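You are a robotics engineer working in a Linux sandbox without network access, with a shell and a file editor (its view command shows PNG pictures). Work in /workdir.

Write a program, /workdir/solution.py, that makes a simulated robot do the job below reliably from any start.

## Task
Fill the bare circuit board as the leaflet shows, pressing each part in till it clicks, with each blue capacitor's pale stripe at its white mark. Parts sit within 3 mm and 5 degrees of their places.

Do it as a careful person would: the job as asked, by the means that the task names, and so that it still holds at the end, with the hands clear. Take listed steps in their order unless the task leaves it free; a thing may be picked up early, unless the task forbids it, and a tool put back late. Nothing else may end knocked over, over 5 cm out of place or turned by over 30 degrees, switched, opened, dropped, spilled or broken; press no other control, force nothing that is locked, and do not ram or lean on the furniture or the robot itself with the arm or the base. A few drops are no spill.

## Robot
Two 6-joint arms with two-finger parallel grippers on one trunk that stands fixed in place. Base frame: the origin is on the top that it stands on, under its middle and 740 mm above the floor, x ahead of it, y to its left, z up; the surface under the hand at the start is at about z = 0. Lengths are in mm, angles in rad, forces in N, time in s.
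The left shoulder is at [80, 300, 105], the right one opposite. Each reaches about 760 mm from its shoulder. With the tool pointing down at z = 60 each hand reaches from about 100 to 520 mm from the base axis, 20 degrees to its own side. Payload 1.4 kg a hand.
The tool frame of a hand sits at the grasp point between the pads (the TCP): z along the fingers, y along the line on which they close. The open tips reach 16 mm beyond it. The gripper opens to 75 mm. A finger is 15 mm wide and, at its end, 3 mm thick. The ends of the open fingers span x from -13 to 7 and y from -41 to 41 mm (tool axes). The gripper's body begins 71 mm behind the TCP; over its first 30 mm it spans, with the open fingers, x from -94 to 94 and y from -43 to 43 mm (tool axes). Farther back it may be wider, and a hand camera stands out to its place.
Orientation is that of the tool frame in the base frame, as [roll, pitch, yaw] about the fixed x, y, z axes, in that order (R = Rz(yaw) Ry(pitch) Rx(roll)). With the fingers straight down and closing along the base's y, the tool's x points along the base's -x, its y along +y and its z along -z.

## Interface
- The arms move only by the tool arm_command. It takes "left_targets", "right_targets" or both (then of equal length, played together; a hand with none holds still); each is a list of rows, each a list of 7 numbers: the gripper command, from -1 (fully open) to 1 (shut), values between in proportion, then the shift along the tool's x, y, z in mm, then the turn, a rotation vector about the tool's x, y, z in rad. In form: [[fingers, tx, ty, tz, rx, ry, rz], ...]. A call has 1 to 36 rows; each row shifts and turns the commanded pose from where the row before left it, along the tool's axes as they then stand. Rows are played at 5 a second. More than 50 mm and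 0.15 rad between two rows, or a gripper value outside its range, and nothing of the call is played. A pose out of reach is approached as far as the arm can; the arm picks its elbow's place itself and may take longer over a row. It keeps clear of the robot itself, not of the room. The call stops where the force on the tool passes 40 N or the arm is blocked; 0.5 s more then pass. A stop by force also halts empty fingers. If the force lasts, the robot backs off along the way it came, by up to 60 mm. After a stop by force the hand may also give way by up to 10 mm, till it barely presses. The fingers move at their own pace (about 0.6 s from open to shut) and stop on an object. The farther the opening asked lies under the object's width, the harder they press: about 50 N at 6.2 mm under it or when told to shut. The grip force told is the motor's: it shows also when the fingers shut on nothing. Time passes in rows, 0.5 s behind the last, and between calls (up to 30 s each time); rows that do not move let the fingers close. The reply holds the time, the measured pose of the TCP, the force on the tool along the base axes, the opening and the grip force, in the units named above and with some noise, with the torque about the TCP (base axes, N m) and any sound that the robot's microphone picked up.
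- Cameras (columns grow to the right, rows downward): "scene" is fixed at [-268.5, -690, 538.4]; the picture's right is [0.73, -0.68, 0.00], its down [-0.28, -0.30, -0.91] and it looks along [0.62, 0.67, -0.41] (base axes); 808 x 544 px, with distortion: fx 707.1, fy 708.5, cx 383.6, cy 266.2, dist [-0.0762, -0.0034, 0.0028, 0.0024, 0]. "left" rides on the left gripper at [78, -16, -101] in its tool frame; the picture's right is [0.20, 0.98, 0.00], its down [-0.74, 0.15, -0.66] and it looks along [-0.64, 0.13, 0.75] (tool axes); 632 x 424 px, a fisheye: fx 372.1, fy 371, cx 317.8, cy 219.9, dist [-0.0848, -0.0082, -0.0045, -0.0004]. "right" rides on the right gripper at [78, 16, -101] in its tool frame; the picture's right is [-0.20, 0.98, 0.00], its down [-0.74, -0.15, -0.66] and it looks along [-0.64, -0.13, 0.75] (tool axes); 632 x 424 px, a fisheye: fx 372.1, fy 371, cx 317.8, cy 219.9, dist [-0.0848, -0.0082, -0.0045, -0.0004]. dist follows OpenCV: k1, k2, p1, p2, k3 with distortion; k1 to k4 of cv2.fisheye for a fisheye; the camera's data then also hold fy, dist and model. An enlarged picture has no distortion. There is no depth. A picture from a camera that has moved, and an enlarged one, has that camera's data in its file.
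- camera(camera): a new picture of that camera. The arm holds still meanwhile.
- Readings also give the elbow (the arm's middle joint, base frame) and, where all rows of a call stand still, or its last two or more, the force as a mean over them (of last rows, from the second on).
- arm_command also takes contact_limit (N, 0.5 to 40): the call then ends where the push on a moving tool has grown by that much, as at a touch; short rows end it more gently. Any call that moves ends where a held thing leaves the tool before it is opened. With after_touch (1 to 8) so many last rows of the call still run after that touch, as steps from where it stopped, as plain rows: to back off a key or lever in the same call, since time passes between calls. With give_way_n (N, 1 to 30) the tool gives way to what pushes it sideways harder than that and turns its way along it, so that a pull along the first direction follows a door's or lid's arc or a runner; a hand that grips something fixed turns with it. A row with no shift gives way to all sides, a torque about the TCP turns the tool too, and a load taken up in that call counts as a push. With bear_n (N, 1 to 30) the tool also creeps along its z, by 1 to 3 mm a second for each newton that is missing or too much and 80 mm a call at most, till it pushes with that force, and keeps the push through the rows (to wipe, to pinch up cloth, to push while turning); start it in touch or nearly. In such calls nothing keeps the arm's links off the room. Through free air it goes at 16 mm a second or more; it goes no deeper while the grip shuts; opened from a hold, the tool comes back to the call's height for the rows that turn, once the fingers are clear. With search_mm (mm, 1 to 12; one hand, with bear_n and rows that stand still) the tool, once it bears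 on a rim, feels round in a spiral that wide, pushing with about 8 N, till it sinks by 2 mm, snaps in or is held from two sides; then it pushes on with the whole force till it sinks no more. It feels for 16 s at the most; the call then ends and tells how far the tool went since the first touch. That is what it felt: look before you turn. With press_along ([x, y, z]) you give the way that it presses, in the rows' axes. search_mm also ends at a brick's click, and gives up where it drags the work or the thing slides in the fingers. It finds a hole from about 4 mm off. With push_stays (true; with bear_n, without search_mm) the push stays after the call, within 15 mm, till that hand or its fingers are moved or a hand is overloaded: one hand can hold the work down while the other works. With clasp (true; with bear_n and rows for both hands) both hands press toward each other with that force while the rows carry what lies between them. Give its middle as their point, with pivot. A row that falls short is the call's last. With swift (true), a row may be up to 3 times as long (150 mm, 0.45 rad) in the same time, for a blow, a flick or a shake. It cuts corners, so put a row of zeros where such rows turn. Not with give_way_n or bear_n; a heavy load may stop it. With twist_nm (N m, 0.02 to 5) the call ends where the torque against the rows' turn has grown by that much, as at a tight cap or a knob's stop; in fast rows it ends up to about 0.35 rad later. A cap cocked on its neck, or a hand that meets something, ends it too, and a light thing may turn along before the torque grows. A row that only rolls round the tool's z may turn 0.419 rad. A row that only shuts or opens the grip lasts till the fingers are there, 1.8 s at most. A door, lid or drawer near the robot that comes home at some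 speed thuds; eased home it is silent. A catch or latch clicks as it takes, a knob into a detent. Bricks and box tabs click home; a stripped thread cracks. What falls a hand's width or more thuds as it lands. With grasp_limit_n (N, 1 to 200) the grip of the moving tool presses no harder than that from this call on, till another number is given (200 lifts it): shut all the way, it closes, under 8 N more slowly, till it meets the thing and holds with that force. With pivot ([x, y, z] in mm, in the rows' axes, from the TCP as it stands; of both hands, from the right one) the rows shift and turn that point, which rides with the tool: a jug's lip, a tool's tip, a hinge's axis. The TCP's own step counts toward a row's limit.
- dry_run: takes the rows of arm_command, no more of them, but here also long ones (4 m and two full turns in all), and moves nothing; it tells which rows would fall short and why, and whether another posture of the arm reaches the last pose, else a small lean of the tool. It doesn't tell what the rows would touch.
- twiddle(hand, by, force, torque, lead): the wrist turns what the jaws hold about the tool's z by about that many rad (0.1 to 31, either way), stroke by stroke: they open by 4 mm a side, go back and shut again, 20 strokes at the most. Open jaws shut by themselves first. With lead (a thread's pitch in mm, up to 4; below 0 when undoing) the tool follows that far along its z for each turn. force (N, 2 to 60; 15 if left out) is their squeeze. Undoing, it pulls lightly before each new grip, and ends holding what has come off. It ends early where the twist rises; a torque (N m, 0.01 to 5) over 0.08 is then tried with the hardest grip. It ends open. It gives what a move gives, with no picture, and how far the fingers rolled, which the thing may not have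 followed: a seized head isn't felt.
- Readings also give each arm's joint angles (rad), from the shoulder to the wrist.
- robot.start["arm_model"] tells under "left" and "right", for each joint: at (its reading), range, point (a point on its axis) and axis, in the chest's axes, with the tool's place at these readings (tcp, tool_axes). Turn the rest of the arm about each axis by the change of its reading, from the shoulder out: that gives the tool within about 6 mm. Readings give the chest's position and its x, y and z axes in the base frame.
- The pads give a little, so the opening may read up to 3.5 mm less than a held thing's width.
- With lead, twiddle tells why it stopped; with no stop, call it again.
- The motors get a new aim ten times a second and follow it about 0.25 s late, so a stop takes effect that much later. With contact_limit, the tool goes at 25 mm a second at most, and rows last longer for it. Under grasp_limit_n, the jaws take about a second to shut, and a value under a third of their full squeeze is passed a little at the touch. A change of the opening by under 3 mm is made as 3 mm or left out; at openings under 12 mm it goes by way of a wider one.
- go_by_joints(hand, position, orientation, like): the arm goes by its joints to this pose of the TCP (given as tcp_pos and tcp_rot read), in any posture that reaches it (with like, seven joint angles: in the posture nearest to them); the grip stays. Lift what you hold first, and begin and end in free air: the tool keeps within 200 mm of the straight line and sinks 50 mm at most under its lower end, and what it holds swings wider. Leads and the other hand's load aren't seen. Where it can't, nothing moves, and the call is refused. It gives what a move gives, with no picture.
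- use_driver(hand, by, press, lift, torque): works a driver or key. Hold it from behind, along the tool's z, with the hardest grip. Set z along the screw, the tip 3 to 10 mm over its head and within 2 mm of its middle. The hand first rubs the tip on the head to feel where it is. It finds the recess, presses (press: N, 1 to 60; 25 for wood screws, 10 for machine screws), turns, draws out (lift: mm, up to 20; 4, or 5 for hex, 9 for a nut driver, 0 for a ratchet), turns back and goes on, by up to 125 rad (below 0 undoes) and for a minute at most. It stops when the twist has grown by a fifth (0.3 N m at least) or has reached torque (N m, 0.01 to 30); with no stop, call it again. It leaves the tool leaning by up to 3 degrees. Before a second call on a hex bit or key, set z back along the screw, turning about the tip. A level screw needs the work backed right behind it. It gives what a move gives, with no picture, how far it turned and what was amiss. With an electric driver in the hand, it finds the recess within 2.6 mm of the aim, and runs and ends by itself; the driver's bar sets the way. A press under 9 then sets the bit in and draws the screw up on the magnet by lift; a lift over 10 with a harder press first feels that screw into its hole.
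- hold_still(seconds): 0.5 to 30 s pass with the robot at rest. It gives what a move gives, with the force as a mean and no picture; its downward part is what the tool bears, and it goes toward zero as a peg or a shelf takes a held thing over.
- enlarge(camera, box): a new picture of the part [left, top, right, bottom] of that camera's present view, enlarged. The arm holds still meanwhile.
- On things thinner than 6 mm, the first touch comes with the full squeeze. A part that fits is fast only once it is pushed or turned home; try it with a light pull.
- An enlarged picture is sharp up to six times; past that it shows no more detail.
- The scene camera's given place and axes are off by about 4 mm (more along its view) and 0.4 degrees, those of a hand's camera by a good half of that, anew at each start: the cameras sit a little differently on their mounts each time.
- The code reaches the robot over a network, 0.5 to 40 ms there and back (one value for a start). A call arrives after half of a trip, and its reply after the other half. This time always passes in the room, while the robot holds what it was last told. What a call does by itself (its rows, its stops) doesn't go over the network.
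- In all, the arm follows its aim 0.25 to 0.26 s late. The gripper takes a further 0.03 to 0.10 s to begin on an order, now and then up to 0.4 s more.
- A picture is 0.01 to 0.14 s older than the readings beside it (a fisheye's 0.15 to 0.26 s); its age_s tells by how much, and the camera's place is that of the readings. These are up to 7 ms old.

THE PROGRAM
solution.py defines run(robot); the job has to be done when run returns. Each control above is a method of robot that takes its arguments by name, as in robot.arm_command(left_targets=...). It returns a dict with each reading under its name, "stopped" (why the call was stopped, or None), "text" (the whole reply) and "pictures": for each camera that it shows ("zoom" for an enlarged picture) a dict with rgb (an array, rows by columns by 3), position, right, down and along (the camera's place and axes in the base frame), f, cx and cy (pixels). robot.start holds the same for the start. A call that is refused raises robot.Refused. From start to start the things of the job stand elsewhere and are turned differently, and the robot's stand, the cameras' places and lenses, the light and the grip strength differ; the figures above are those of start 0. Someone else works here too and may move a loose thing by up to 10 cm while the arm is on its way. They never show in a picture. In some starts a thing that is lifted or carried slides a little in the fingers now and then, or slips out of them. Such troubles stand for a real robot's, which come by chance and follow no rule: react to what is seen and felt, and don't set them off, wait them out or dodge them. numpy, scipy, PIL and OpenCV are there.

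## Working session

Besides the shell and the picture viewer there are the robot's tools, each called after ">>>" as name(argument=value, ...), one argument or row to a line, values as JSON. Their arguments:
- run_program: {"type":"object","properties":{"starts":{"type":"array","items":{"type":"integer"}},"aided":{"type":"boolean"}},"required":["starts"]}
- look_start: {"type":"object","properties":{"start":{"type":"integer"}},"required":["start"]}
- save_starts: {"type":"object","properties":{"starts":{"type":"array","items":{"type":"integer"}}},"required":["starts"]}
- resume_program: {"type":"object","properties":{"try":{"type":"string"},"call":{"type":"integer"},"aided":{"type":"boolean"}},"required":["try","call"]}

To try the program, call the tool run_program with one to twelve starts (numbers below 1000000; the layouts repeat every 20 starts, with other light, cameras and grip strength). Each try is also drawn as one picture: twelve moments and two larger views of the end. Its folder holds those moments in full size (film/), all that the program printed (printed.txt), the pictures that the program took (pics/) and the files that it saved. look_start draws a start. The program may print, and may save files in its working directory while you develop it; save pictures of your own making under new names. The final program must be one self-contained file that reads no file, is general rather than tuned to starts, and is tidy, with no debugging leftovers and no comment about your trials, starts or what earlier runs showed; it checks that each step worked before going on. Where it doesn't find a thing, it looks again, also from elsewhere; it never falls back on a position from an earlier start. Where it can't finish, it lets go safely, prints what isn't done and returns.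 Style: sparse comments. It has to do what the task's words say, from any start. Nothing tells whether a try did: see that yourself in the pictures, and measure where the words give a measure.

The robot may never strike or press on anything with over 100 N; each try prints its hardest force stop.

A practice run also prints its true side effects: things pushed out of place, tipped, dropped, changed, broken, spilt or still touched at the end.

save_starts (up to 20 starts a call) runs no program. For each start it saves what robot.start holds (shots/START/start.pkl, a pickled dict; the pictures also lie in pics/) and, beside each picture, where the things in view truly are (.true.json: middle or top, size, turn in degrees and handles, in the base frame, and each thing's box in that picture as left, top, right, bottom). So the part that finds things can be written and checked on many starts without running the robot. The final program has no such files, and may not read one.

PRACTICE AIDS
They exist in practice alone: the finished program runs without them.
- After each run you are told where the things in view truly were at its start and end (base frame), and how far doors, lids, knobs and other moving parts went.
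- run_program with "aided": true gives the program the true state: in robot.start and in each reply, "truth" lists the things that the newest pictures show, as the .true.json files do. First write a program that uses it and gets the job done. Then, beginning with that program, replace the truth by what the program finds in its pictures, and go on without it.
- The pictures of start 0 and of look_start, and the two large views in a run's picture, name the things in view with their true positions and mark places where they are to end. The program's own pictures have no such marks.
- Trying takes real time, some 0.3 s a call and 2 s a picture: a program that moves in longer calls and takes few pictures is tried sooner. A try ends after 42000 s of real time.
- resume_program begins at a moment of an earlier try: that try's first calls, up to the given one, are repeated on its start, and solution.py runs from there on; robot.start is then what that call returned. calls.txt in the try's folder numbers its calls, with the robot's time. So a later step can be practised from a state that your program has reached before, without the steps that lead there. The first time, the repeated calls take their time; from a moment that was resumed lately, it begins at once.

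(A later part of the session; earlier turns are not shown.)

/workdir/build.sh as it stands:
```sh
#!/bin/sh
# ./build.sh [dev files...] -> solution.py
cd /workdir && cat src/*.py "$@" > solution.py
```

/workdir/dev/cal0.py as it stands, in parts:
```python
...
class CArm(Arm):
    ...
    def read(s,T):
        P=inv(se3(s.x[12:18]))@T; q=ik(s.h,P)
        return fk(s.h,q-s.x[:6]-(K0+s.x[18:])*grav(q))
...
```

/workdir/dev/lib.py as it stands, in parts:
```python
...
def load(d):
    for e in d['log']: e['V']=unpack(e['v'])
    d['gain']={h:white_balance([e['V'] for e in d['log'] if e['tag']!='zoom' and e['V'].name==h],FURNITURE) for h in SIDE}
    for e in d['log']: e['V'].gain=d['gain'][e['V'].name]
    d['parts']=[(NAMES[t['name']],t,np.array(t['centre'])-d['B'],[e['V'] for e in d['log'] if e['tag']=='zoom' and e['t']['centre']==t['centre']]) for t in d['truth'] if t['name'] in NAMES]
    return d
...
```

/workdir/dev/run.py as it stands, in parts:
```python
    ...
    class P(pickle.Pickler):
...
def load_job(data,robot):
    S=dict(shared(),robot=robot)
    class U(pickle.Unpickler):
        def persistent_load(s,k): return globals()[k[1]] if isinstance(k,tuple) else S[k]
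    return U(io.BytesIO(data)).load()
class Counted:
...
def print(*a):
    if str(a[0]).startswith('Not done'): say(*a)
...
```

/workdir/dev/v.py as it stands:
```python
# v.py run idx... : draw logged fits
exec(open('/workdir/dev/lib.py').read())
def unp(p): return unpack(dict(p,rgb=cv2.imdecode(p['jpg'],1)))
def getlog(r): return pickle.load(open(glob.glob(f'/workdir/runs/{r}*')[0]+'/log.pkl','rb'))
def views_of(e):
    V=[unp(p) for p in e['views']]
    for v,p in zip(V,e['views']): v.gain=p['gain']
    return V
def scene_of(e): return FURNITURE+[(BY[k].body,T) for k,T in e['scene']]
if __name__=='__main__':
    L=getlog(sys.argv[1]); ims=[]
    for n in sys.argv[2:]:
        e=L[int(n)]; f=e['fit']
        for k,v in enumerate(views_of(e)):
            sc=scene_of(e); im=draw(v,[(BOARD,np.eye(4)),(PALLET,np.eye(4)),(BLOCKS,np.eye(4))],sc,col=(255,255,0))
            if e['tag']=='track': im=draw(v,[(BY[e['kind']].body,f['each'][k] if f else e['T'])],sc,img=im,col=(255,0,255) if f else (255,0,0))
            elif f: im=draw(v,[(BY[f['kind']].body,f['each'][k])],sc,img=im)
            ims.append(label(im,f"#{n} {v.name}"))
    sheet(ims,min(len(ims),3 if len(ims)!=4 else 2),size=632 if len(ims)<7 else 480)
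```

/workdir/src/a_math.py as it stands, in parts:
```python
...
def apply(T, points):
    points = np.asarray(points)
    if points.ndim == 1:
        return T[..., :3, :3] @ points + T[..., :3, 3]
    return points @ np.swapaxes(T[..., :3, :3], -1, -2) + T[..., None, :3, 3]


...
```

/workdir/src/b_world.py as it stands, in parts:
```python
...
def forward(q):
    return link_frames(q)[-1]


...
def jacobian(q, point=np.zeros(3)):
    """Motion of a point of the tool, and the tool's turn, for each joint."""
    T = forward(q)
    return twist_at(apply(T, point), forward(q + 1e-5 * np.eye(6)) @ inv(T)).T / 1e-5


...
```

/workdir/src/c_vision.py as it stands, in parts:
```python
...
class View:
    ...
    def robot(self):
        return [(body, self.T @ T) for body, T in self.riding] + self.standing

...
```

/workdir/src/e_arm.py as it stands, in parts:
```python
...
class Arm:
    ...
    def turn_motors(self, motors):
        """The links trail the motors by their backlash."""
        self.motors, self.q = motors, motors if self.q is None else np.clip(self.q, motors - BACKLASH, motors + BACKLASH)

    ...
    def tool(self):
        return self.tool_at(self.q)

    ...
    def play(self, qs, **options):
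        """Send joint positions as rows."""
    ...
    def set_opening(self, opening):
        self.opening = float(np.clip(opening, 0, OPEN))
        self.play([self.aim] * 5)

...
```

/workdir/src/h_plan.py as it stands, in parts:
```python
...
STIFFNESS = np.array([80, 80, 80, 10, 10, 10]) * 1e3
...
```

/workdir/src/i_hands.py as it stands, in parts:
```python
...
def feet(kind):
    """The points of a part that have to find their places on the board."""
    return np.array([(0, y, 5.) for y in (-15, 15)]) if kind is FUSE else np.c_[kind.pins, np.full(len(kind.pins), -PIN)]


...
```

```bash
cd /workdir && python dev/v.py 026_start25 145 150 114 && awk '$1>=925 && $1<=1132' runs/026_start25/trace.txt | grep -v ' width\| settle' | cut -c1-150 | head -150
```

```text
925    press [  0.  -44.3 -29.5  -6.8 -11.9   5.8] [ 0.4 -0.2 12.2] [ -5.5 -64.4  34. ]
927    fit #152 e0.47 c0.33 [-0.  -0.   0.1  0.  -0.1  0.1] [ 0.  -0.   0.1  0.  -0.1  0.1]
927   probe [-0.  -0.4  1. ] [-0.3 -0.4  0.8] [-0.4 -0.2  0.6]
928    press [  0.  -65.  -47.3 -12.3 -17.5   7.9] [ 2.3  1.  16.7] [ -5.8 -64.7  33.5]
929    press [  0.  -80.9 -62.5 -15.9 -24.9   6.3] [ 0.2  0.9 21.5] [ -6.1 -65.3  32.8]
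930    press [  0.  -92.4 -78.  -14.5 -31.3   5.7] [ 1.8  1.8 24.7] [ -7.8 -66.   30.9]
931    press [   0.6 -101.9  -84.8  -16.   -35.     5.2] [ 0.5  1.9 27.1] [ -9.6 -66.3  28.1]
932    press [   0.6 -114.3  -97.6  -18.7  -40.3    4.7] [ 2.5  1.8 30.6] [ -9.1 -66.3  27.6]
933    press [  0.  -15.2  -9.8  -0.4  -6.3   2. ] [-1.6  0.6  3.9] [ -4.6 -65.6  34.3]
936    fit #153 e0.54 c0.25 [-0.5 -1.6  2.2 -0.3  0.1 -0.3] [-0.8  1.9  0.2 -0.1  0.1 -0.2]
936   peck [-0. -2. 10.] [-0.1 -2.   9.5] [-1.  -0.2  0.1]
939    fit #154 e0.43 c0.30 [ 0.2 -0.  -0.   0.9 -0.5 -0.6] [ 0.2 -0.   0.   0.9 -0.5 -0.5]
939   peck [-0.3 -1.8  3.8] [-0.1 -1.8  4. ] [ 0.6 -0.2 -0.6]
942    fit #155 e0.46 c0.33 [ 0.3  0.1 -3.  -0.5  0.5  0.7] [ 0.3  0.1 -3.  -0.5  0.5  0.7]
942   peck [-0.1 -1.8  0.9] [-0.4 -1.8  0.7] [-0.5  0.7  0.7]
942 SETBACK the choke did not go into its place
942  recover t=1709
946    fit #156 e0.59 c0.23 [ 0.   1.   1.5 -2.7 -0.7 -1.1]
946 plan choke 0.7 r 0.3 0s
946  insert t=1714
951    sight #157 right [-0.3  0.4 -0.2 -0.1 -0.  -0. ] [-0.3  0.4 -0.2]
952    sight #158 left [-0.1  0.1 -0.7 -0.1  0.   0. ] [-0.1  0.  -0.6]
955    fit #159 e0.49 c0.29 [ 0.3 -0.9  0.6  7.6  0.9  1. ] [ 0.3 -0.9  0.6  7.6  0.9  1. ]
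955   peck [-0.7  5.   7. ] [-1.3  4.7 10.8] [8.3 1.1 1.6]
958    fit #160 e0.36 c0.17 [-0.1 -0.1  0.3 -2.   0.4 -0.4] [-0.  -0.1  0.3 -2.   0.3 -0.4]
958   peck [-0.5 -0.7  3.6] [-0.2 -0.7  2.8] [-1.9  0.2 -0.6]
959    press [  0.  -19.8 -14.2   0.7 -12.5   1.8] [0.3 0.1 5.6] [ -4.5 -64.6  35.9]
960    press [  0.  -43.  -26.9  -1.9 -25.    3.1] [ 2.1  0.  11. ] [ -5.  -64.6  35. ]
962    fit #161 e0.56 c0.20 [-0.  -0.1  0.2 -1.  -0.2 -0.1] [-0.  -0.1  0.2 -1.  -0.2 -0.1]
962   probe [-0.5 -1.2  2.7] [-0.3 -1.2  1.4] [-2.7 -0.2 -0.6]
963    press [  0.  -63.7 -43.1  -5.6 -35.5   7.6] [ 1.   0.7 16. ] [ -5.2 -64.8  34.4]
964    ! right None ['heard: snap']
964    press [  0.  -75.5 -59.9  -8.1 -44.5   8.5] [ 0.1 -0.8 19.2] [ -5.2 -64.8  33. ]
965    press [ 0.  -4.7 -2.6 -0.2 -4.7  0.5] [0.8 0.7 1.6] [ -3.8 -65.1  35.1]
968 plan capacitor 0 lr 1.5 6s
968  pick t=1753
971    fit #162 e0.54 c0.76 [ 0.5 -0.1 -0.8 -0.7 -7.3  0.2]
978    fit #163 e0.60 c0.38 [ 0.4 -0.3  0.1 -0.4 -3.9 -0.1]
978 plan capacitor 0.7 lr 1.2 1s
978  hand_over t=1776
982    fit #164 e0.53 c0.25 [-0.   0.7 -0.3 -0.4  0.   0.1] [-0.   0.   0.  -0.3 -0.   0.3]
994    fit #165 e0.53 c0.29 [ 0.3 -0.3  0.1 -0.4 -0.5 -0.2]
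995 plan capacitor 0.7 r 0.0 0s
995  insert t=1809
999    sight #166 right [-0.4 -0.2  0.1 -0.1  0.1 -0. ] [-0.4 -0.1  0.1]
1000    sight #167 left [-0.3  0.4 -0.  -0.1  0.   0.1] [-0.2  0.3  0. ]
1003    fit #168 e0.55 c0.38 [-0.4  0.9  1.1  0.2 -0.5 -2.4] [-0.4  0.9  1.2  0.2 -0.5 -2.4]
1003   peck [-2.6  3.   5.8] [-2.6  2.6  5.8] [ 0.2 -0.1 -2.2]
1006    fit #169 e0.54 c0.38 [ 0.  -0.2  0.1 -0.6 -0.1 -0.5] [ 0.  -0.2  0.2 -0.6 -0.2 -0.5]
1006   peck [ 0.3 -0.   7. ] [ 0.3 -0.2  7.1] [-0.  -0.5 -1. ]
1009    fit #170 e0.52 c0.42 [-0.2  0.2  0.   1.2  0.9  1.7] [-0.2  0.2  0.1  1.2  0.9  1.7]
1009   peck [-0.  -0.3  7. ] [-0.   0.   6.9] [0.9 0.7 1.6]
1010    press [  0.  -31.   -9.1   4.   26.9  -2.1] [ 0.  -0.8  4. ] [41.1 21.5 40. ]
1011    press [  0.  -51.2 -28.2  11.   51.2 -10.7] [ 0.9  0.9 10.4] [41.3 21.1 37.5]
1013    fit #171 e0.48 c0.40 [ 0.  -0.   0.   0.1  0.2  1.2] [0.  0.  0.1 0.1 0.2 1.2]
1013   probe [-0.  -0.5  5.1] [-0.  -0.2  4.9] [0.8 1.1 2.1]
1014    press [ 0.  -6.5  4.7 -2.5  5.2 -8.9] [-0.9 -0.5  0.6] [40.8 22.1 39. ]
1017    fit #172 e0.48 c0.41 [-0.  -0.1 -0.1 -0.1  0.1  0. ] [-0.  -0.  -0.1 -0.1  0.1  0. ]
1017   peck [-0.1 -0.2  5.3] [-0.1  0.   5.2] [0.3 0.6 1.4]
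1018    press [  0.  -30.7 -10.    3.1  23.4  -5.3] [-1.2  0.6  4.4] [41.2 21.1 38.3]
1019    press [  0.  -58.2 -24.3   6.   45.1 -16.2] [-0.9 -0.4  9.7] [41.3 20.7 37.2]
1021    fit #173 e0.46 c0.40 [-0.   0.1  0.2 -0.  -0.   0.2] [-0.1  0.1  0.3  0.  -0.1  0.2]
1021   probe [-0.  -0.2  5. ] [-0.  -0.   4.9] [0.2 0.5 0.8]
1022    press [  0.  -79.1 -41.    9.   68.1 -22.9] [-0.9  1.2 13.2] [41.  20.7 34.7]
1023    ! right None ['heard: snap']
1023    press [ -0.7 -94.8 -53.7   7.5  88.1 -33.3] [-1.1  0.3 19. ] [40.7 20.7 31.6]
1024    press [  0.   -7.2   0.4   2.1   7.9 -13. ] [-0.1  0.5 -0.2] [40.3 22.5 34.5]
1027 plan capacitor 0 lr 1.8 5s
1027  pick t=1868
1030    fit #174 e0.50 c0.88 [ 0.4 -0.1 -0.5  1.8  0.4 -0.1]
1044    fit #175 e0.66 c0.68 [ 1.7  0.7 -0.5 -3.4 -1.5 -0.5]
1044 plan capacitor 0.7 lr 1.2 1s
1044  hand_over t=1895
1048    fit #176 e0.64 c0.25 [-1.1  2.9  0.2  0.9 -1.6  1.2] [ 0.1  0.9  0.2  0.8 -1.6  1.2]
1064    fit #177 e0.54 c0.12 [ 1.3  0.2 -0.7 -0.2 -0.4  0.2]
1065 plan capacitor 0.7 r 0.0 0s
1065  insert t=1929
1069    sight #178 right [-0.5 -0.1 -0.2 -0.1  0.  -0.1] [-0.5 -0.1 -0.2]
1070    sight #179 left [ 1.1  0.2 -1.1 -0.1  0.  -0. ] [ 1.   0.2 -1. ]
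1073    fit #180 e0.49 c0.41 [-0.7  0.2  0.9 -0.1 -0.5 -1.9] [-0.7  0.2  1.  -0.1 -0.5 -1.9]
1073   peck [-1.7  2.7  7.1] [-1.7  2.4  7.2] [ 0.4 -0.3 -1.4]
1076    fit #181 e0.47 c0.44 [-0.  -0.  -0.  -0.1  0.2 -0. ] [-0.  -0.   0.  -0.1  0.2 -0. ]
1076   peck [-0.  -0.1  7.1] [-0.  -0.1  7.1] [-0.3 -0.2  0.2]
1079    fit #182 e0.48 c0.45 [-0.   0.   0.1 -0.  -0.3 -0.2] [-0.1  0.   0.1 -0.  -0.3 -0.2]
1079   peck [ 0.8 -0.1  7.1] [ 0.8 -0.   7.1] [ 0.2 -0.3  0.1]
1082    fit #183 e0.46 c0.45 [-0.1 -0.  -0.   0.   0.3  0. ] [-0.1 -0.   0.   0.   0.3  0. ]
1082   peck [-0.  -0.1  7.1] [-0.  -0.1  7. ] [ 0.2  0.1 -0. ]
1085    fit #184 e0.49 c0.42 [ 0.   0.   0.1 -0.  -0.3  1.6] [-0.   0.   0.1 -0.  -0.2  1.6]
1085   peck [ 0.7 -0.2  6.6] [0.7 0.  6.6] [ 0.  -0.2  1.3]
1086    press [  0.  -25.5  -9.9  16.6  10.8   6.7] [0.  0.2 4.8] [ 42.  -62.5  39. ]
1087    press [  0.  -48.5 -24.2  33.1  18.5  18.4] [ 1.3  0.6 11. ] [ 42.1 -63.3  37.8]
1089    fit #185 e0.50 c0.46 [ 0.  -0.  -0.   0.  -0.  -1.5] [-0.  -0.   0.   0.  -0.  -1.5]
1089   probe [ 0.6 -0.1  5.2] [ 0.6 -0.   5.2] [ 0.1 -0.2  0.7]
1090    press [ 0.  -2.5 -2.3  2.1  6.3 16. ] [ 1.6 -0.4  1.9] [ 41.9 -62.7  39.2]
1093    fit #186 e0.50 c0.44 [ 0.1 -0.  -0.2  0.   0.3  0.4] [ 0.  -0.  -0.1  0.   0.3  0.4]
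1093   peck [ 0.4 -0.1  5.6] [ 0.4 -0.1  5.5] [-0.1  0.2  0.3]
1094    press [  0.  -23.6 -15.   21.5   7.4   4.4] [1.8 0.4 5.9] [ 42.1 -63.5  38.4]
1095    press [  0.  -51.9 -23.5  36.5  16.1  17.4] [ 0.  -1.1 10.2] [ 42.1 -63.8  37.6]
1097    fit #187 e0.50 c0.42 [-0.   0.   0.1  0.  -0.2 -0.5] [-0.1  0.   0.1  0.  -0.2 -0.5]
1097   probe [ 0.5 -0.1  5.1] [ 0.5 -0.   5.2] [ 0.  -0.2  0.7]
1098    press [ 0.  -3.5  0.2  0.3  5.3 14. ] [2.1 1.1 3. ] [ 41.8 -63.4  38.9]
1101    fit #188 e0.48 c0.43 [ 0.  -0.  -0.1 -0.   0.2  1.2] [-0.  -0.  -0.  -0.   0.2  1.2]
1101   peck [ 0.4 -0.2  5.5] [ 0.4 -0.   5.5] [-0.2 -0.1  0.8]
1102    press [  0.  -24.  -14.1  20.2   9.1  17.7] [-0.5 -0.4  5.8] [ 42.  -63.6  38.2]
1103    press [  0.7 -47.3 -28.9  40.2  15.9  28. ] [ 1.4 -0.3 13. ] [ 41.9 -63.7  37.3]
1105    fit #189 e0.47 c0.45 [-0.1 -0.1 -0.1 -0.3  0.6 -1.4] [-0.1 -0.1  0.  -0.3  0.5 -1.4]
1105   probe [ 0.  -0.4  5.1] [ 0.  -0.4  5. ] [-0.5  0.5  0.3]
1106    press [ 0.  -5.3  0.9 -0.7  5.  17.5] [1.4 0.3 2.9] [ 41.6 -63.6  38.9]
1109    fit #190 e0.48 c0.45 [ 0.1  0.1  0.   0.4 -0.3 -2.9] [ 0.1  0.1  0.1  0.4 -0.3 -2.9]
1109   peck [0.2 0.3 5.3] [ 0.2 -0.4  5.3] [-0.2 -0.  -4. ]
1110    press [  0.2 -24.  -14.7  20.5   7.7   9. ] [ 0.4 -0.2  4.2] [ 41.6 -63.3  38.3]
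1111    press [  0.2 -51.8 -24.5  34.5  14.1  17.1] [-0.2  0.2 10.8] [ 42.  -63.6  37.6]
1113    fit #191 e0.49 c0.44 [-0.1 -0.1  0.  -0.3  0.2  2.7] [-0.1 -0.1  0.1 -0.3  0.1  2.7]
1113   probe [ 0.1 -0.3  5. ] [ 0.1 -0.4  5.1] [-0.4 -0.1 -0.5]
1114    press [  0.2 -76.1 -37.7  50.9  20.4  25.8] [-0.8 -1.5 15. ] [ 41.3 -64.1  36.7]
1115    press [  0.2 -93.  -50.3  60.3  25.8  33. ] [ 1.7  0.6 22.3] [ 41.4 -64.   35.1]
1116    press [   0.2 -112.5  -62.8   71.7   30.6   40.8] [-0.3 -0.5 24. ] [ 40.8 -64.3  34.5]
1117    press [   0.2 -122.   -73.    82.3   32.4   48.5] [-0.6 -0.5 27.5] [ 39.5 -65.1  32.1]
1118    press [   0.2 -133.8  -78.7   86.9   34.8   56.3] [ 0.7 -0.5 30. ] [ 39.1 -65.2  29.2]
1119    press [  0.  -21.5  -4.2  -0.8   8.9  26. ] [-0.5  0.5  5. ] [ 41.2 -63.8  37.4]
1122    fit #192 e0.49 c0.44 [ 0.2  0.1 -0.   0.3 -0.6  0.6] [ 0.2  0.1  0.   0.3 -0.6  0.6]
1122   peck [ 0.3 -0.4  4.1] [0.3 0.1 4.1] [ 0.  -0.   2.4]
1123    press [  0.  -24.3 -15.2  22.3   8.5   9.7] [-0.2  0.   5.6] [ 41.7 -63.2  37.2]
1124    press [  0.  -48.5 -25.8  38.6  14.3  16.4] [ 2.1  0.  12. ] [ 42.  -63.7  35.5]
1126    fit #193 e0.50 c0.43 [-0.   0.   0.1 -0.  -0.1  0.1] [-0.1 -0.   0.1 -0.  -0.   0.1]
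1126   probe [ 0.3 -0.4  3.1] [0.3 0.1 3.2] [ 0.  -0.1  3.1]
1127    press [  0.  -74.3 -37.9  54.   20.8  22.1] [ 0.6 -0.8 15.3] [ 41.7 -63.8  34.9]
1128    ! right None ['heard: snap']
1128    press [  0.  -90.  -44.8  58.5  23.8  21.1] [ 1.   0.9 19.5] [ 41.8 -63.9  31.5]
1129    press [ 0.  -5.6 -0.9  2.   5.   5. ] [-0.3  0.5  3.1] [ 41.6 -63.1  33.7]
1132 plan capacitor 0 rl 3.0 2s
1132  pick t=2039
```

View /workdir/a.png

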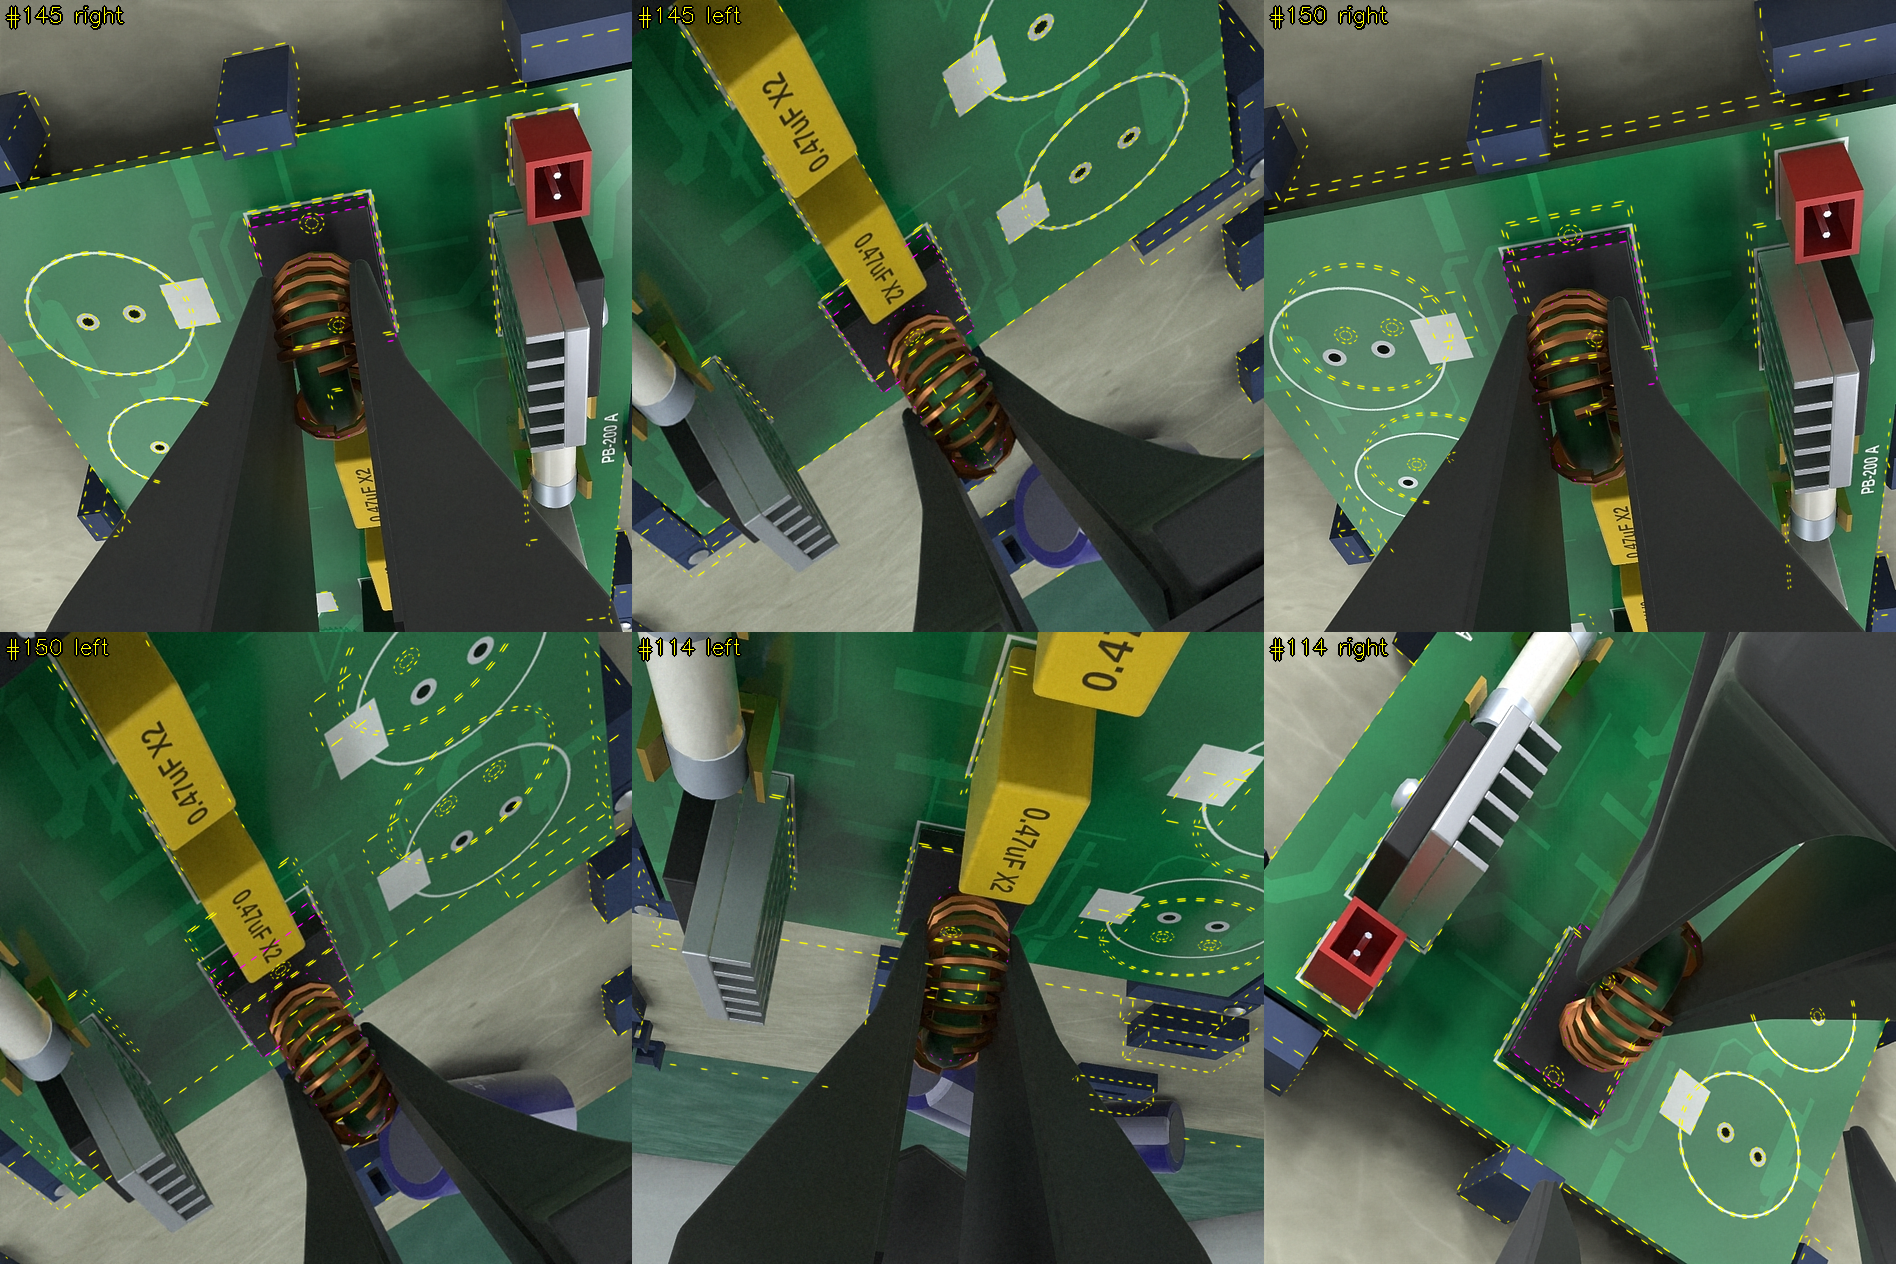

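```bash
cd /workdir && cat > dev/presses.py <<'E'
# presses.py run : one line per press
import sys,re,glob
for d in sorted(glob.glob(f'/workdir/runs/{sys.argv[1]}*')):
    print(d.split('/')[-1]); line=''; name=''; pk=''
    for l in open(d+'/trace.txt'):
        w=l.split()
        if len(w)<2: continue
        g=[[float(x) for x in s.split()] for s in re.findall(r'\[([-\d. ]+)\]',l)]
        if w[1]=='plan': name=w[2][:5]
        if w[1]=='press':
            if not line: line=f'{w[0]} {name} {pk} |'
            line+=f' {g[1][2]:.0f}:{g[2][2]:.1f}'
        elif w[1]=='probe': line+=' P(%.1f %.1f %.1f)'%tuple(sum(x[k] for x in g[:-1])/len(g[:-1]) for k in range(3))
        elif 'snap' in l: line+=' SNAP'
        elif w[1] in('peck','plan','SETBACK','width'):
            if line: print(line); line=''
            if w[1]=='peck': pk='(%.1f %.1f %.1f)'%tuple(sum(x[k] for x in g[:-1])/len(g[:-1]) for k in range(3))+' yaw%.1f'%g[-1][2]
E
python dev/presses.py 026_start25; python dev/presses.py 026_start47 | head -22; sed -n 876,884p runs/026_start25/calls.txt | cut -c1-200; ls runs/026_start25
```

```text
026_start25
216 fuse (-0.2 0.7 5.8) yaw0.5 | 4:45.5 10:44.2 P(0.0 0.6 4.7) 13:43.0 18:40.4 22:38.1 24:35.4 SNAP 27:33.5 3:39.9
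264 red (0.3 -0.3 3.8) yaw-0.1 | 4:34.1 8:33.2 P(0.5 -0.3 1.0) SNAP 14:31.7 -1:34.0
314 white (-0.1 0.4 4.0) yaw0.1 | 4:34.5 10:33.7 P(-0.3 0.0 1.1) 15:33.1 19:32.5 SNAP 23:31.2 2:34.1
366 film (-0.2 0.2 6.2) yaw0.0 | 4:38.5 10:37.1 P(-0.1 0.2 4.5) 15:35.0 SNAP 18:32.1 -0:34.3
414 film (0.1 -0.5 5.2) yaw-0.0 | 6:37.6 11:35.6 P(0.1 1.3 2.5) SNAP 14:30.4 1:34.6
484 relay (-0.1 -0.2 6.2) yaw-0.1 | 5:38.9 9:37.1 P(-0.1 -0.1 4.7) 14:35.3 20:34.2 SNAP 23:30.6 3:34.3
541 resis (-0.1 0.3 6.4) yaw-0.7 | 5:38.2 10:35.8 P(0.0 0.3 4.0) 14:34.3 SNAP 18:31.3 1:33.9
596 resis (0.2 0.3 4.6) yaw-0.4 | 4:36.7 10:34.6 P(0.6 0.7 3.2) 14:33.7 SNAP 18:31.4 2:34.4
673 recti (-0.6 0.4 2.1) yaw0.2 | 6:34.7 10:33.9 P(-0.6 -0.1 0.9) 17:33.4 SNAP 20:32.0 1:33.9
733 choke (0.2 0.1 2.8) yaw-0.0 | 5:33.8 12:32.1 P(1.1 2.5 -1.7) 1:33.4
753 choke (-0.7 -0.2 0.6) yaw0.5 | 6:32.7 11:31.2 P(0.9 2.1 -1.3) 0:34.9
863 choke (-0.1 0.0 2.6) yaw0.3 | 6:35.1 10:34.6 P(-0.2 -1.6 0.6) 2:35.2
874 choke (-0.1 -0.5 2.1) yaw0.5 | 5:34.8 10:33.6 P(-0.2 -0.5 0.4) 15:32.9 20:32.3 24:30.4 27:27.6 30:26.9 4:33.9
887 choke (-0.3 -0.5 2.2) yaw-0.1 | 5:35.0 9:33.8 P(-0.2 -0.4 0.8) 17:33.2 20:32.8 24:30.2 26:28.1 30:27.6 5:34.3
900 choke (0.2 0.5 5.9) yaw0.3 | 6:39.6 11:38.8 P(0.2 0.5 6.0) 0:40.1
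908 choke (-0.1 -0.5 2.3) yaw-0.0 | 5:35.3 10:34.1 P(-0.2 -0.4 0.9) 17:33.4 21:32.9 24:30.7 28:28.5 29:27.6 4:34.6
924 choke (-0.2 -0.5 1.6) yaw0.3 | 5:34.9 12:34.0 P(-0.1 -0.4 0.9) 17:33.5 22:32.8 25:30.9 27:28.1 31:27.6 4:34.3
959 choke (-0.3 -0.7 3.2) yaw-0.6 | 6:35.9 11:35.0 P(-0.4 -1.2 2.0) 16:34.4 SNAP 19:33.0 2:35.1
1010 capac (0.0 -0.1 7.0) yaw1.6 | 4:40.0 10:37.5 P(0.0 -0.3 5.0) 1:39.0
1018 capac (-0.1 -0.1 5.2) yaw1.4 | 4:38.3 10:37.2 P(0.0 -0.1 5.0) 13:34.7 SNAP 19:31.6 -0:34.5
1086 capac (0.7 -0.1 6.6) yaw1.3 | 5:39.0 11:37.8 P(0.6 -0.1 5.2) 2:39.2
1094 capac (0.4 -0.1 5.5) yaw0.3 | 6:38.4 10:37.6 P(0.5 -0.1 5.2) 3:38.9
1102 capac (0.4 -0.1 5.5) yaw0.8 | 6:38.2 13:37.3 P(0.0 -0.4 5.0) 3:38.9
1110 capac (0.2 -0.1 5.3) yaw-4.0 | 4:38.3 11:37.6 P(0.1 -0.3 5.0) 15:36.7 22:35.1 24:34.5 28:32.1 30:29.2 5:37.4
1123 capac (0.3 -0.2 4.1) yaw2.4 | 6:37.2 12:35.5 P(0.3 -0.2 3.2) 15:34.9 SNAP 20:31.5 3:33.7
1205 capac (-0.4 0.1 6.8) yaw-1.5 | 3:38.1 11:36.5 P(-0.5 0.7 5.0) 1:39.0
1353 capac (-0.4 -0.4 7.0) yaw0.8 | 5:38.6 10:37.3 P(-0.5 -0.4 5.0) 2:39.3
1364 capac (-0.4 -0.2 7.0) yaw1.3 | 4:39.9 10:37.0 P(-0.5 -0.4 5.0) 1:38.7
1406 capac (0.1 -0.6 5.7) yaw0.9 | 6:38.3 10:36.5 P(0.1 -0.5 4.2) 16:34.4 SNAP 18:30.9 0:33.9
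1516 capac (-0.5 -0.2 6.0) yaw2.8 | 6:37.4 10:34.5 P(-1.1 0.8 2.7) SNAP 15:29.5 0:33.2
026_start47
234 fuse (-0.1 -0.2 5.7) yaw0.1 | 4:46.5 6:41.9 P(0.0 -0.2 2.3) SNAP 14:40.0 2:43.2
281 red (0.0 -0.2 1.2) yaw0.2 | 7:34.5 12:33.4 P(0.2 2.1 -0.5) -2:36.0
289 red (0.0 -0.3 1.2) yaw0.1 | 8:34.4 12:33.0 P(0.2 1.2 0.4) SNAP 18:30.4 2:34.4
345 white (0.2 0.2 1.2) yaw0.2 | 5:33.8 10:32.2 P(0.3 -2.3 -0.5) 0:35.4
353 white (0.0 0.2 1.2) yaw-0.2 | 4:33.7 11:32.5 P(-0.2 -0.9 0.6) SNAP 17:30.7 0:34.2
405 film (-0.1 0.4 6.0) yaw-0.1 | 6:38.5 11:36.8 P(-0.1 0.2 4.4) 15:34.1 SNAP 21:30.7 -1:34.5
526 film (-0.2 -0.6 5.7) yaw0.4 | 5:38.3 10:36.7 P(-0.2 -0.6 5.7) -1:39.3
534 film (-0.1 0.1 5.2) yaw-0.2 | 4:37.3 9:34.7 P(-0.1 -0.1 3.4) SNAP 16:30.8 2:34.1
571 relay (-0.3 0.1 5.9) yaw0.1 | 5:37.7 10:34.3 P(-1.5 -0.7 2.1) -3:37.7
579 relay (-0.3 0.1 4.3) yaw0.2 | 5:36.6 12:34.9 P(-1.6 -0.6 2.1) -2:38.1
587 relay (-0.3 0.1 4.0) yaw0.1 | 7:36.4 10:34.2 P(-1.4 -0.6 2.1) 2:37.7
595 relay (-0.3 0.1 4.0) yaw0.1 | 4:36.0 11:33.9 P(-1.4 -0.6 2.2) 0:37.5
603 relay (-0.3 0.1 3.9) yaw0.1 | 8:36.0 12:33.9 P(-1.3 -0.6 2.0) 0:37.2
611 relay (-0.3 0.1 3.8) yaw0.1 | 6:36.1 11:34.2 P(-1.3 -0.6 2.1) 17:31.7 20:27.5 SNAP 24:21.5 0:33.1
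665 resis (-0.2 0.6 6.2) yaw0.7 | 8:37.8 9:35.4 P(-0.9 -1.6 1.6) 0:37.8
673 resis (-0.2 0.3 4.7) yaw-0.1 | 6:37.0 10:35.0 P(-0.8 0.4 0.3) 15:31.7 SNAP 21:26.4 1:33.5
726 resis (0.0 0.1 5.5) yaw2.1 | 5:38.1 12:34.9 P(0.0 -0.1 3.2) SNAP 15:31.2 2:34.2
783 recti (-0.2 -0.3 1.0) yaw0.1 | 6:34.2 10:33.0 P(-0.9 0.4 -0.0)
788 recti (-0.2 -0.3 1.0) yaw0.1 | 13:33.2
793 recti (-1.1 0.6 0.1) yaw0.4 | 11:32.8
798 recti (-1.0 0.6 0.1) yaw-0.7 | 14:33.3
876 1610.2 s enlarge
877 1610.2 s enlarge
878 1612.6 s arm_command
879 1614.3 s arm_command
880 1616.0 s arm_command
881 1617.8 s arm_command
882 1619.5 s arm_command
883 1621.6 s arm_command
884 1625.7 s arm_command
calls.txt
ck.pkl
film
film.png
log.pkl
moves.pkl
pics
printed.txt
solution.py
trace.txt
```

```bash
cd /workdir && cat > dev/x1.py <<'E'

def run(robot):
    global OUT
    np.set_printoptions(precision=2,suppress=True,linewidth=200); cv2.setNumThreads(1)
    OUT=open('trace.txt','w'); robot=Counted(robot)
    job=load_job(pickle.load(open('/workdir/runs/026_start25/ck.pkl','rb'))[851],robot)
    M=pickle.load(open('/workdir/runs/026_start25/moves.pkl','rb'))
    for a in job.arms:
        m=[m for m in M if m[1]==a.name and m[0]<=873][-1]
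        a.aim=m[2][-1]; a.command=forward(a.aim); a.q=None; a.turn_motors(m[3])
    arm=job.arms[1]; part=arm.load
    last={}
    f=robot.r.arm_command
    note=arm.note
    def noted(reply): last['r']=reply; note(reply)
    arm.note=noted
    arm.play([arm.aim]*2)
    start=arm.q; point=apply(part.grip,feet(part.kind).mean(0)); J=jacobian(start,point)
    def push(F,M=(0,0,0)):
        aim=start+J.T@np.r_[F,np.array(M)*1e3]/STIFFNESS
        arm.play([*np.linspace(arm.aim,aim,6)[1:],aim])
        r=last['r']; builtins.print(F,M,arm.force.round(1),np.array(r['right_ft_torque']),(arm.tool@part.grip)[:3,3].round(1),'SNAP'*arm.clicks)
        if arm.clicks>c0: raise KeyboardInterrupt
    c0=arm.clicks=0
    try:
        VARIANT(push,arm,part,job,start)
    except KeyboardInterrupt: pass
    arm.play([*np.linspace(arm.aim,start,8)[1:],start])
def VARIANT(push,arm,part,job,start):
    for f in (6,12,18,23,28): push((0,0,-f))
    for a in (4,8):
        for x,y in ((0,1),(0,-1),(1,0),(-1,0)): push((a*x,a*y,-28))
    push((0,0,-28))
    for m in ((.3,0,0),(-.3,0,0),(0,.3,0),(0,-.3,0),(0,0,.2),(0,0,-.2)): push((0,0,-28),m)
E
printf "\nLIMIT=0; RESUME=None\n" > dev/_cfg.py; ./build.sh dev/run.py dev/_cfg.py dev/x1.py
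```

```text
(no output)
```

>>> resume_program(
  try="026_start25",
  call=873,
  aided=true,
)

```text
start 25: the program ran to its end; ended at 1644 s after 22 calls; force stops 0; side effects: cb choke is still touched; picture: runs/027_start25/film.png
truly, at the start (base frame, mm): cartridge fuse middle [486.0, -225.0, 20.0], turned -123.0 degrees; white header middle [192.0, 131.0, 20.0], turned 174.0 degrees; red header middle [300.0, 2.0, 20.0], turned -58.0 degrees; film capacitor middle [288.0, 132.0, 21.0], turned -164.0 degrees; film capacitor middle [321.0, -391.0, 21.0], turned -167.0 degrees; power relay middle [254.0, 63.0, 28.0], turned 23.0 degrees; cement resistor middle [373.0, 106.0, 20.0], turned -155.0 degrees; cement resistor middle [207.0, -72.0, 20.0], turned -144.0 degrees; finned rectifier middle [237.0, -162.0, 23.0], turned 42.0 degrees; ring choke middle [270.0, -353.0, 27.0], turned 171.0 degrees; electrolytic capacitor middle [426.0, 67.0, 30.0], turned 99.0 degrees; electrolytic capacitor middle [382.0, 4.0, 30.0], turned -6.0 degrees; electrolytic capacitor middle [376.0, -347.0, 30.0], turned 41.0 degrees; electrolytic capacitor middle [456.0, -391.0, 31.0], turned -50.0 degrees; bare board middle [353.0, -120.0, 38.0], turned -90.0 degrees; board kit pallet middle [443.0, -120.0, 20.0], turned -90.0 degrees
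truly, at the end (base frame, mm): cartridge fuse middle [306.0, -132.0, 42.0], turned -90.0 degrees; white header middle [306.0, -43.0, 37.0], turned 90.0 degrees; red header middle [306.0, -205.0, 37.0], turned 90.0 degrees; film capacitor middle [348.0, -98.0, 41.0], turned 90.0 degrees; film capacitor middle [348.0, -139.0, 41.0], turned -90.0 degrees; power relay middle [348.0, -53.0, 41.0], turned -90.0 degrees; cement resistor middle [306.0, -94.0, 43.0], turned 90.0 degrees; cement resistor middle [306.0, -71.0, 44.0], turned 90.0 degrees; finned rectifier middle [308.0, -177.0, 47.0], turned -90.0 degrees; ring choke middle [349.0, -185.0, 51.0], turned 90.0 degrees; electrolytic capacitor middle [426.0, 67.0, 30.0], turned 99.0 degrees; electrolytic capacitor middle [382.0, 4.0, 30.0], turned -6.0 degrees; electrolytic capacitor middle [376.0, -347.0, 30.0], turned 41.0 degrees; electrolytic capacitor middle [456.0, -391.0, 31.0], turned -50.0 degrees; bare board middle [352.0, -121.0, 38.0], turned -90.0 degrees; board kit pallet middle [443.0, -120.0, 20.0], turned -90.0 degrees
(0, 0, -6) (0, 0, 0) [0.1 0.7 4.4] [-0.06 -0.04  0.  ] [ -4.1 -65.2  36.6] 
(0, 0, -12) (0, 0, 0) [ 1.5  0.1 10.5] [-0.07  0.08 -0.03] [ -4.7 -65.1  35.3] 
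(0, 0, -18) (0, 0, 0) [-1.3  1.  16.7] [-0.04  0.07  0.01] [ -5.  -65.2  34.4] 
(0, 0, -23) (0, 0, 0) [-0.4  0.1 19.9] [-0.04 -0.16  0.01] [ -5.1 -64.8  34. ] 
(0, 0, -28) (0, 0, 0) [-0.7  0.3 23.7] [-0.07 -0.22 -0.01] [ -7.  -65.8  31.7] 
(0, 4, -28) (0, 0, 0) [-0.1 -1.6 24.8] [-0.22 -0.1  -0.01] [ -6.4 -63.3  32.6] 
(0, -4, -28) (0, 0, 0) [ 0.6  4.8 24.6] [0.05 0.17 0.01] [ -7.6 -69.   32.2] 
(4, 0, -28) (0, 0, 0) [-2.2  1.3 25.2] [-0.08  0.16 -0.01] [ -3.6 -65.9  33.4] 
(-4, 0, -28) (0, 0, 0) [ 3.8  1.8 23.3] [-0.07 -0.19 -0.03] [-10.1 -66.6  30.6] 
(0, 8, -28) (0, 0, 0) [-0.9 -5.  25. ] [-0.31 -0.07 -0.01] [ -6.2 -60.5  33.1] 
(0, -8, -28) (0, 0, 0) [-0.9  8.9 23.8] [ 0.19 -0.05  0.02] [ -8.3 -71.3  31.9] 
(8, 0, -28) (0, 0, 0) [-6.4  1.5 25.3] [-0.02  0.08  0.01] [ -1.8 -66.9  33.4] 
(-8, 0, -28) (0, 0, 0) [ 7.1  1.8 23.8] [-0.01 -0.39 -0.08] [-11.8 -66.3  30.4] 
(0, 0, -28) (0, 0, 0) [ 0.4  1.8 23.6] [-0.03  0.08 -0.03] [ -7.7 -65.8  31.8] 
(0, 0, -28) (0.3, 0, 0) [-0.2  0.6 24.7] [-0.06 -0.15 -0.01] [ -6.8 -64.8  31.6] 
(0, 0, -28) (-0.3, 0, 0) [ 0.   1.6 24.8] [ 0.06 -0.06 -0.05] [ -7.3 -66.6  31.2] 
(0, 0, -28) (0, 0.3, 0) [ 0.4  0.8 25. ] [ 0.02 -0.13  0.02] [ -7.9 -66.3  31.1] 
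(0, 0, -28) (0, -0.3, 0) [-1.4  0.6 23.7] [-0.01  0.   -0.03] [ -6.1 -65.8  32.5] 
(0, 0, -28) (0, 0, 0.2) [-0.1  1.2 25.2] [ 0.01 -0.09 -0.05] [ -7.2 -66.3  31.5] 
(0, 0, -28) (0, 0, -0.2) [-0.9  1.8 24. ] [-0.02 -0.12  0.04] [ -7.3 -65.9  31.5]
```

View /workdir/runs/027_start25/film.png

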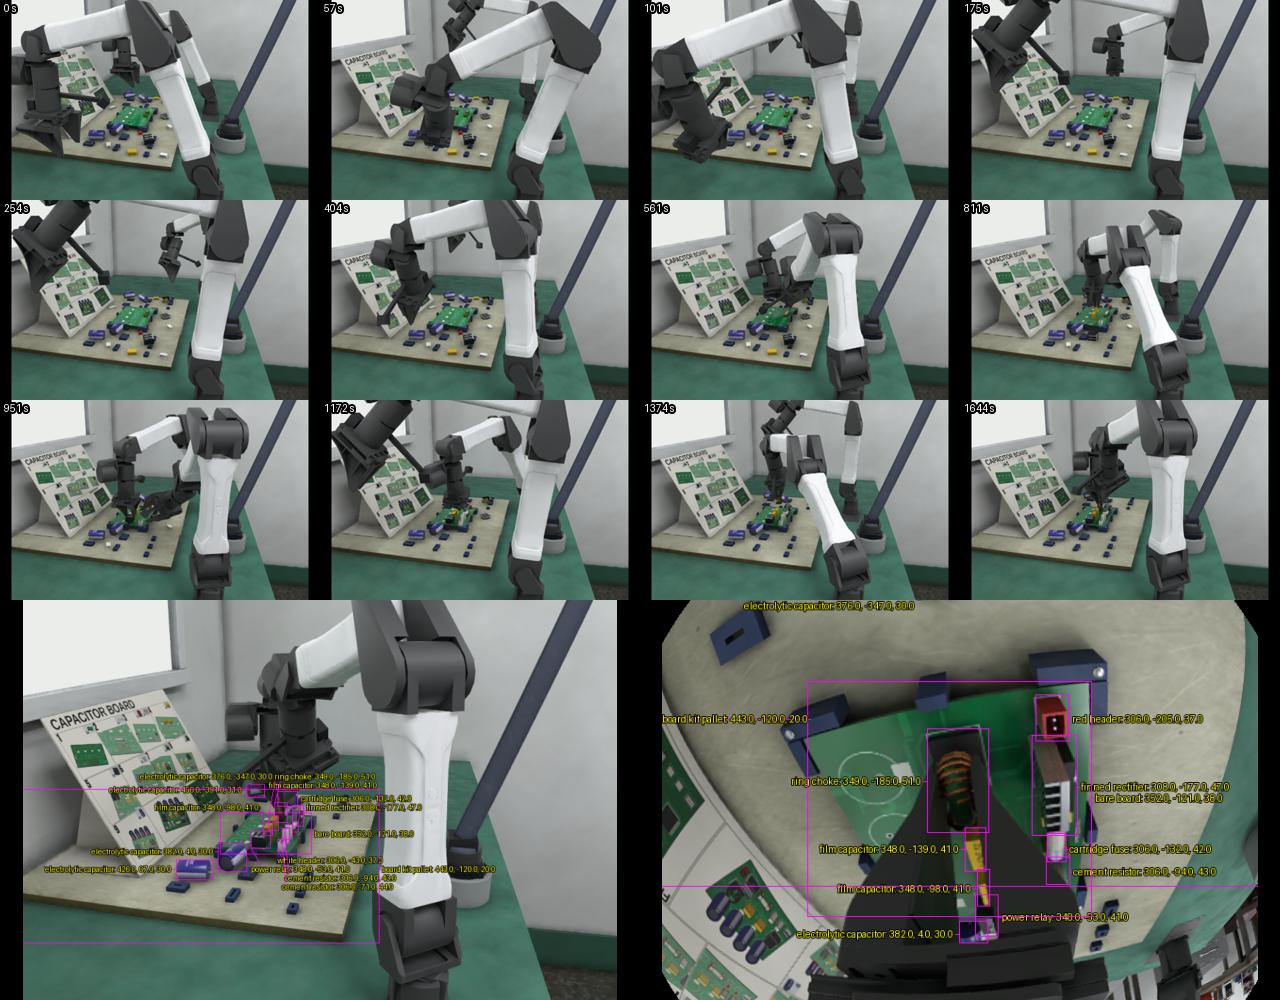

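```bash
cd /workdir && python - <<'E'
s=open('dev/x1.py').read()
s=s[:s.index('def VARIANT')]+'''def VARIANT(push,arm,part,job,start):
    def tr():
        r=job.robot.camera(camera='left'); builtins.print([(t['name'],t['centre'],{k:v for k,v in t.items() if k not in('name','centre','box','size')}) for t in r.get('truth',[]) if t['name'] in('ring choke','bare board')])
    for f in (6,18,28,36,42): push((0,0,-f))
    tr()
    push((0,0,-2)); tr()
    arm.set_opening(20); builtins.print('open'); tr(); arm.set_opening(0); builtins.print(arm.width)
    for f in (6,12,18,23,28,34): push((0,0,-f))
    tr()
'''
open('dev/x1.py','w').write(s)
E
./build.sh dev/run.py dev/_cfg.py dev/x1.py
```

```text
(no output)
```

>>> resume_program(
  try="026_start25",
  call=873,
  aided=true,
)

```text
start 25: the program ran to its end; ended at 1630 s after 17 calls; force stops 0; side effects: cb choke is still touched; picture: runs/028_start25/film.png
truly, at the start (base frame, mm): cartridge fuse middle [486.0, -225.0, 20.0], turned -123.0 degrees; white header middle [192.0, 131.0, 20.0], turned 174.0 degrees; red header middle [300.0, 2.0, 20.0], turned -58.0 degrees; film capacitor middle [288.0, 132.0, 21.0], turned -164.0 degrees; film capacitor middle [321.0, -391.0, 21.0], turned -167.0 degrees; power relay middle [254.0, 63.0, 28.0], turned 23.0 degrees; cement resistor middle [373.0, 106.0, 20.0], turned -155.0 degrees; cement resistor middle [207.0, -72.0, 20.0], turned -144.0 degrees; finned rectifier middle [237.0, -162.0, 23.0], turned 42.0 degrees; ring choke middle [270.0, -353.0, 27.0], turned 171.0 degrees; electrolytic capacitor middle [426.0, 67.0, 30.0], turned 99.0 degrees; electrolytic capacitor middle [382.0, 4.0, 30.0], turned -6.0 degrees; electrolytic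 capacitor middle [376.0, -347.0, 30.0], turned 41.0 degrees; electrolytic capacitor middle [456.0, -391.0, 31.0], turned -50.0 degrees; bare board middle [353.0, -120.0, 38.0], turned -90.0 degrees; board kit pallet middle [443.0, -120.0, 20.0], turned -90.0 degrees
truly, at the end (base frame, mm): cartridge fuse middle [306.0, -132.0, 42.0], turned -90.0 degrees; white header middle [306.0, -42.0, 37.0], turned 90.0 degrees; red header middle [306.0, -204.0, 37.0], turned 90.0 degrees; film capacitor middle [348.0, -98.0, 41.0], turned 90.0 degrees; film capacitor middle [348.0, -138.0, 41.0], turned -90.0 degrees; power relay middle [348.0, -52.0, 41.0], turned -90.0 degrees; cement resistor middle [306.0, -94.0, 43.0], turned 90.0 degrees; cement resistor middle [306.0, -70.0, 44.0], turned 90.0 degrees; finned rectifier middle [308.0, -176.0, 47.0], turned -90.0 degrees; ring choke middle [348.0, -184.0, 49.0], turned 90.0 degrees; electrolytic capacitor middle [426.0, 67.0, 30.0], turned 99.0 degrees; electrolytic capacitor middle [382.0, 4.0, 30.0], turned -6.0 degrees; electrolytic capacitor middle [376.0, -347.0, 30.0], turned 41.0 degrees; electrolytic capacitor middle [456.0, -391.0, 31.0], turned -50.0 degrees; bare board middle [352.0, -120.0, 38.0], turned -90.0 degrees; board kit pallet middle [443.0, -120.0, 20.0], turned -90.0 degrees
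(0, 0, -6) (0, 0, 0) [ 1.2 -0.6  4.4] [-0.01 -0.02  0.01] [ -4.4 -65.5  36.2] 
(0, 0, -18) (0, 0, 0) [ 1.6  0.9 17.8] [-0.13  0.16  0.01] [ -5.1 -64.9  34.7] 
(0, 0, -28) (0, 0, 0) [ 1.1  0.8 23.8] [-0.17  0.07  0.03] [ -7.4 -65.4  32.2] 
(0, 0, -36) (0, 0, 0) [ 1.1  1.3 30.4] [-0.1  -0.04  0.  ] [ -8.3 -65.9  28.5] 
(0, 0, -42) (0, 0, 0) [ 0.8  1.6 35.5] [-0.08 -0.06 -0.02] [ -8.5 -65.6  27.8] 
[('ring choke', [348.0, -185.0, 50.0], {'yaw': 90.0, 'tilt': 4, 'foot_top_z': [28.0, 72.0]}), ('bare board', [353.0, -120.0, 38.0], {'yaw': -90.0, 'tilt': 0, 'foot_top_z': [31.0, 45.0]})]
(0, 0, -2) (0, 0, 0) [-1.8 -0.3  2.1] [ 0.   -0.03 -0.02] [ -4.2 -65.1  36.5] 
[('ring choke', [348.0, -185.0, 51.0], {'yaw': 90.0, 'tilt': 4, 'foot_top_z': [29.0, 73.0]}), ('bare board', [353.0, -120.0, 38.0], {'yaw': -90.0, 'tilt': 0, 'foot_top_z': [31.0, 45.0]})]
open
[('ring choke', [349.0, -184.0, 50.0], {'yaw': 90.0, 'tilt': 0, 'foot_top_z': [29.0, 71.0]}), ('bare board', [353.0, -120.0, 38.0], {'yaw': -90.0, 'tilt': 0, 'foot_top_z': [31.0, 45.0]})]
13.2
(0, 0, -6) (0, 0, 0) [-0.1 -0.1  4.2] [ 0.05 -0.04  0.  ] [ -4.6 -64.8  35.2] 
(0, 0, -12) (0, 0, 0) [0.8 0.9 9.8] [ 0.05  0.01 -0.06] [ -5.4 -64.4  34.6] 
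(0, 0, -18) (0, 0, 0) [ 0.2 -0.1 16.1] [0.12 0.08 0.02] [ -5.6 -64.6  33.8] 
(0, 0, -23) (0, 0, 0) [ 0.7  1.  19.5] [-0.08 -0.03  0.  ] [ -5.5 -64.4  32.7] SNAP
```

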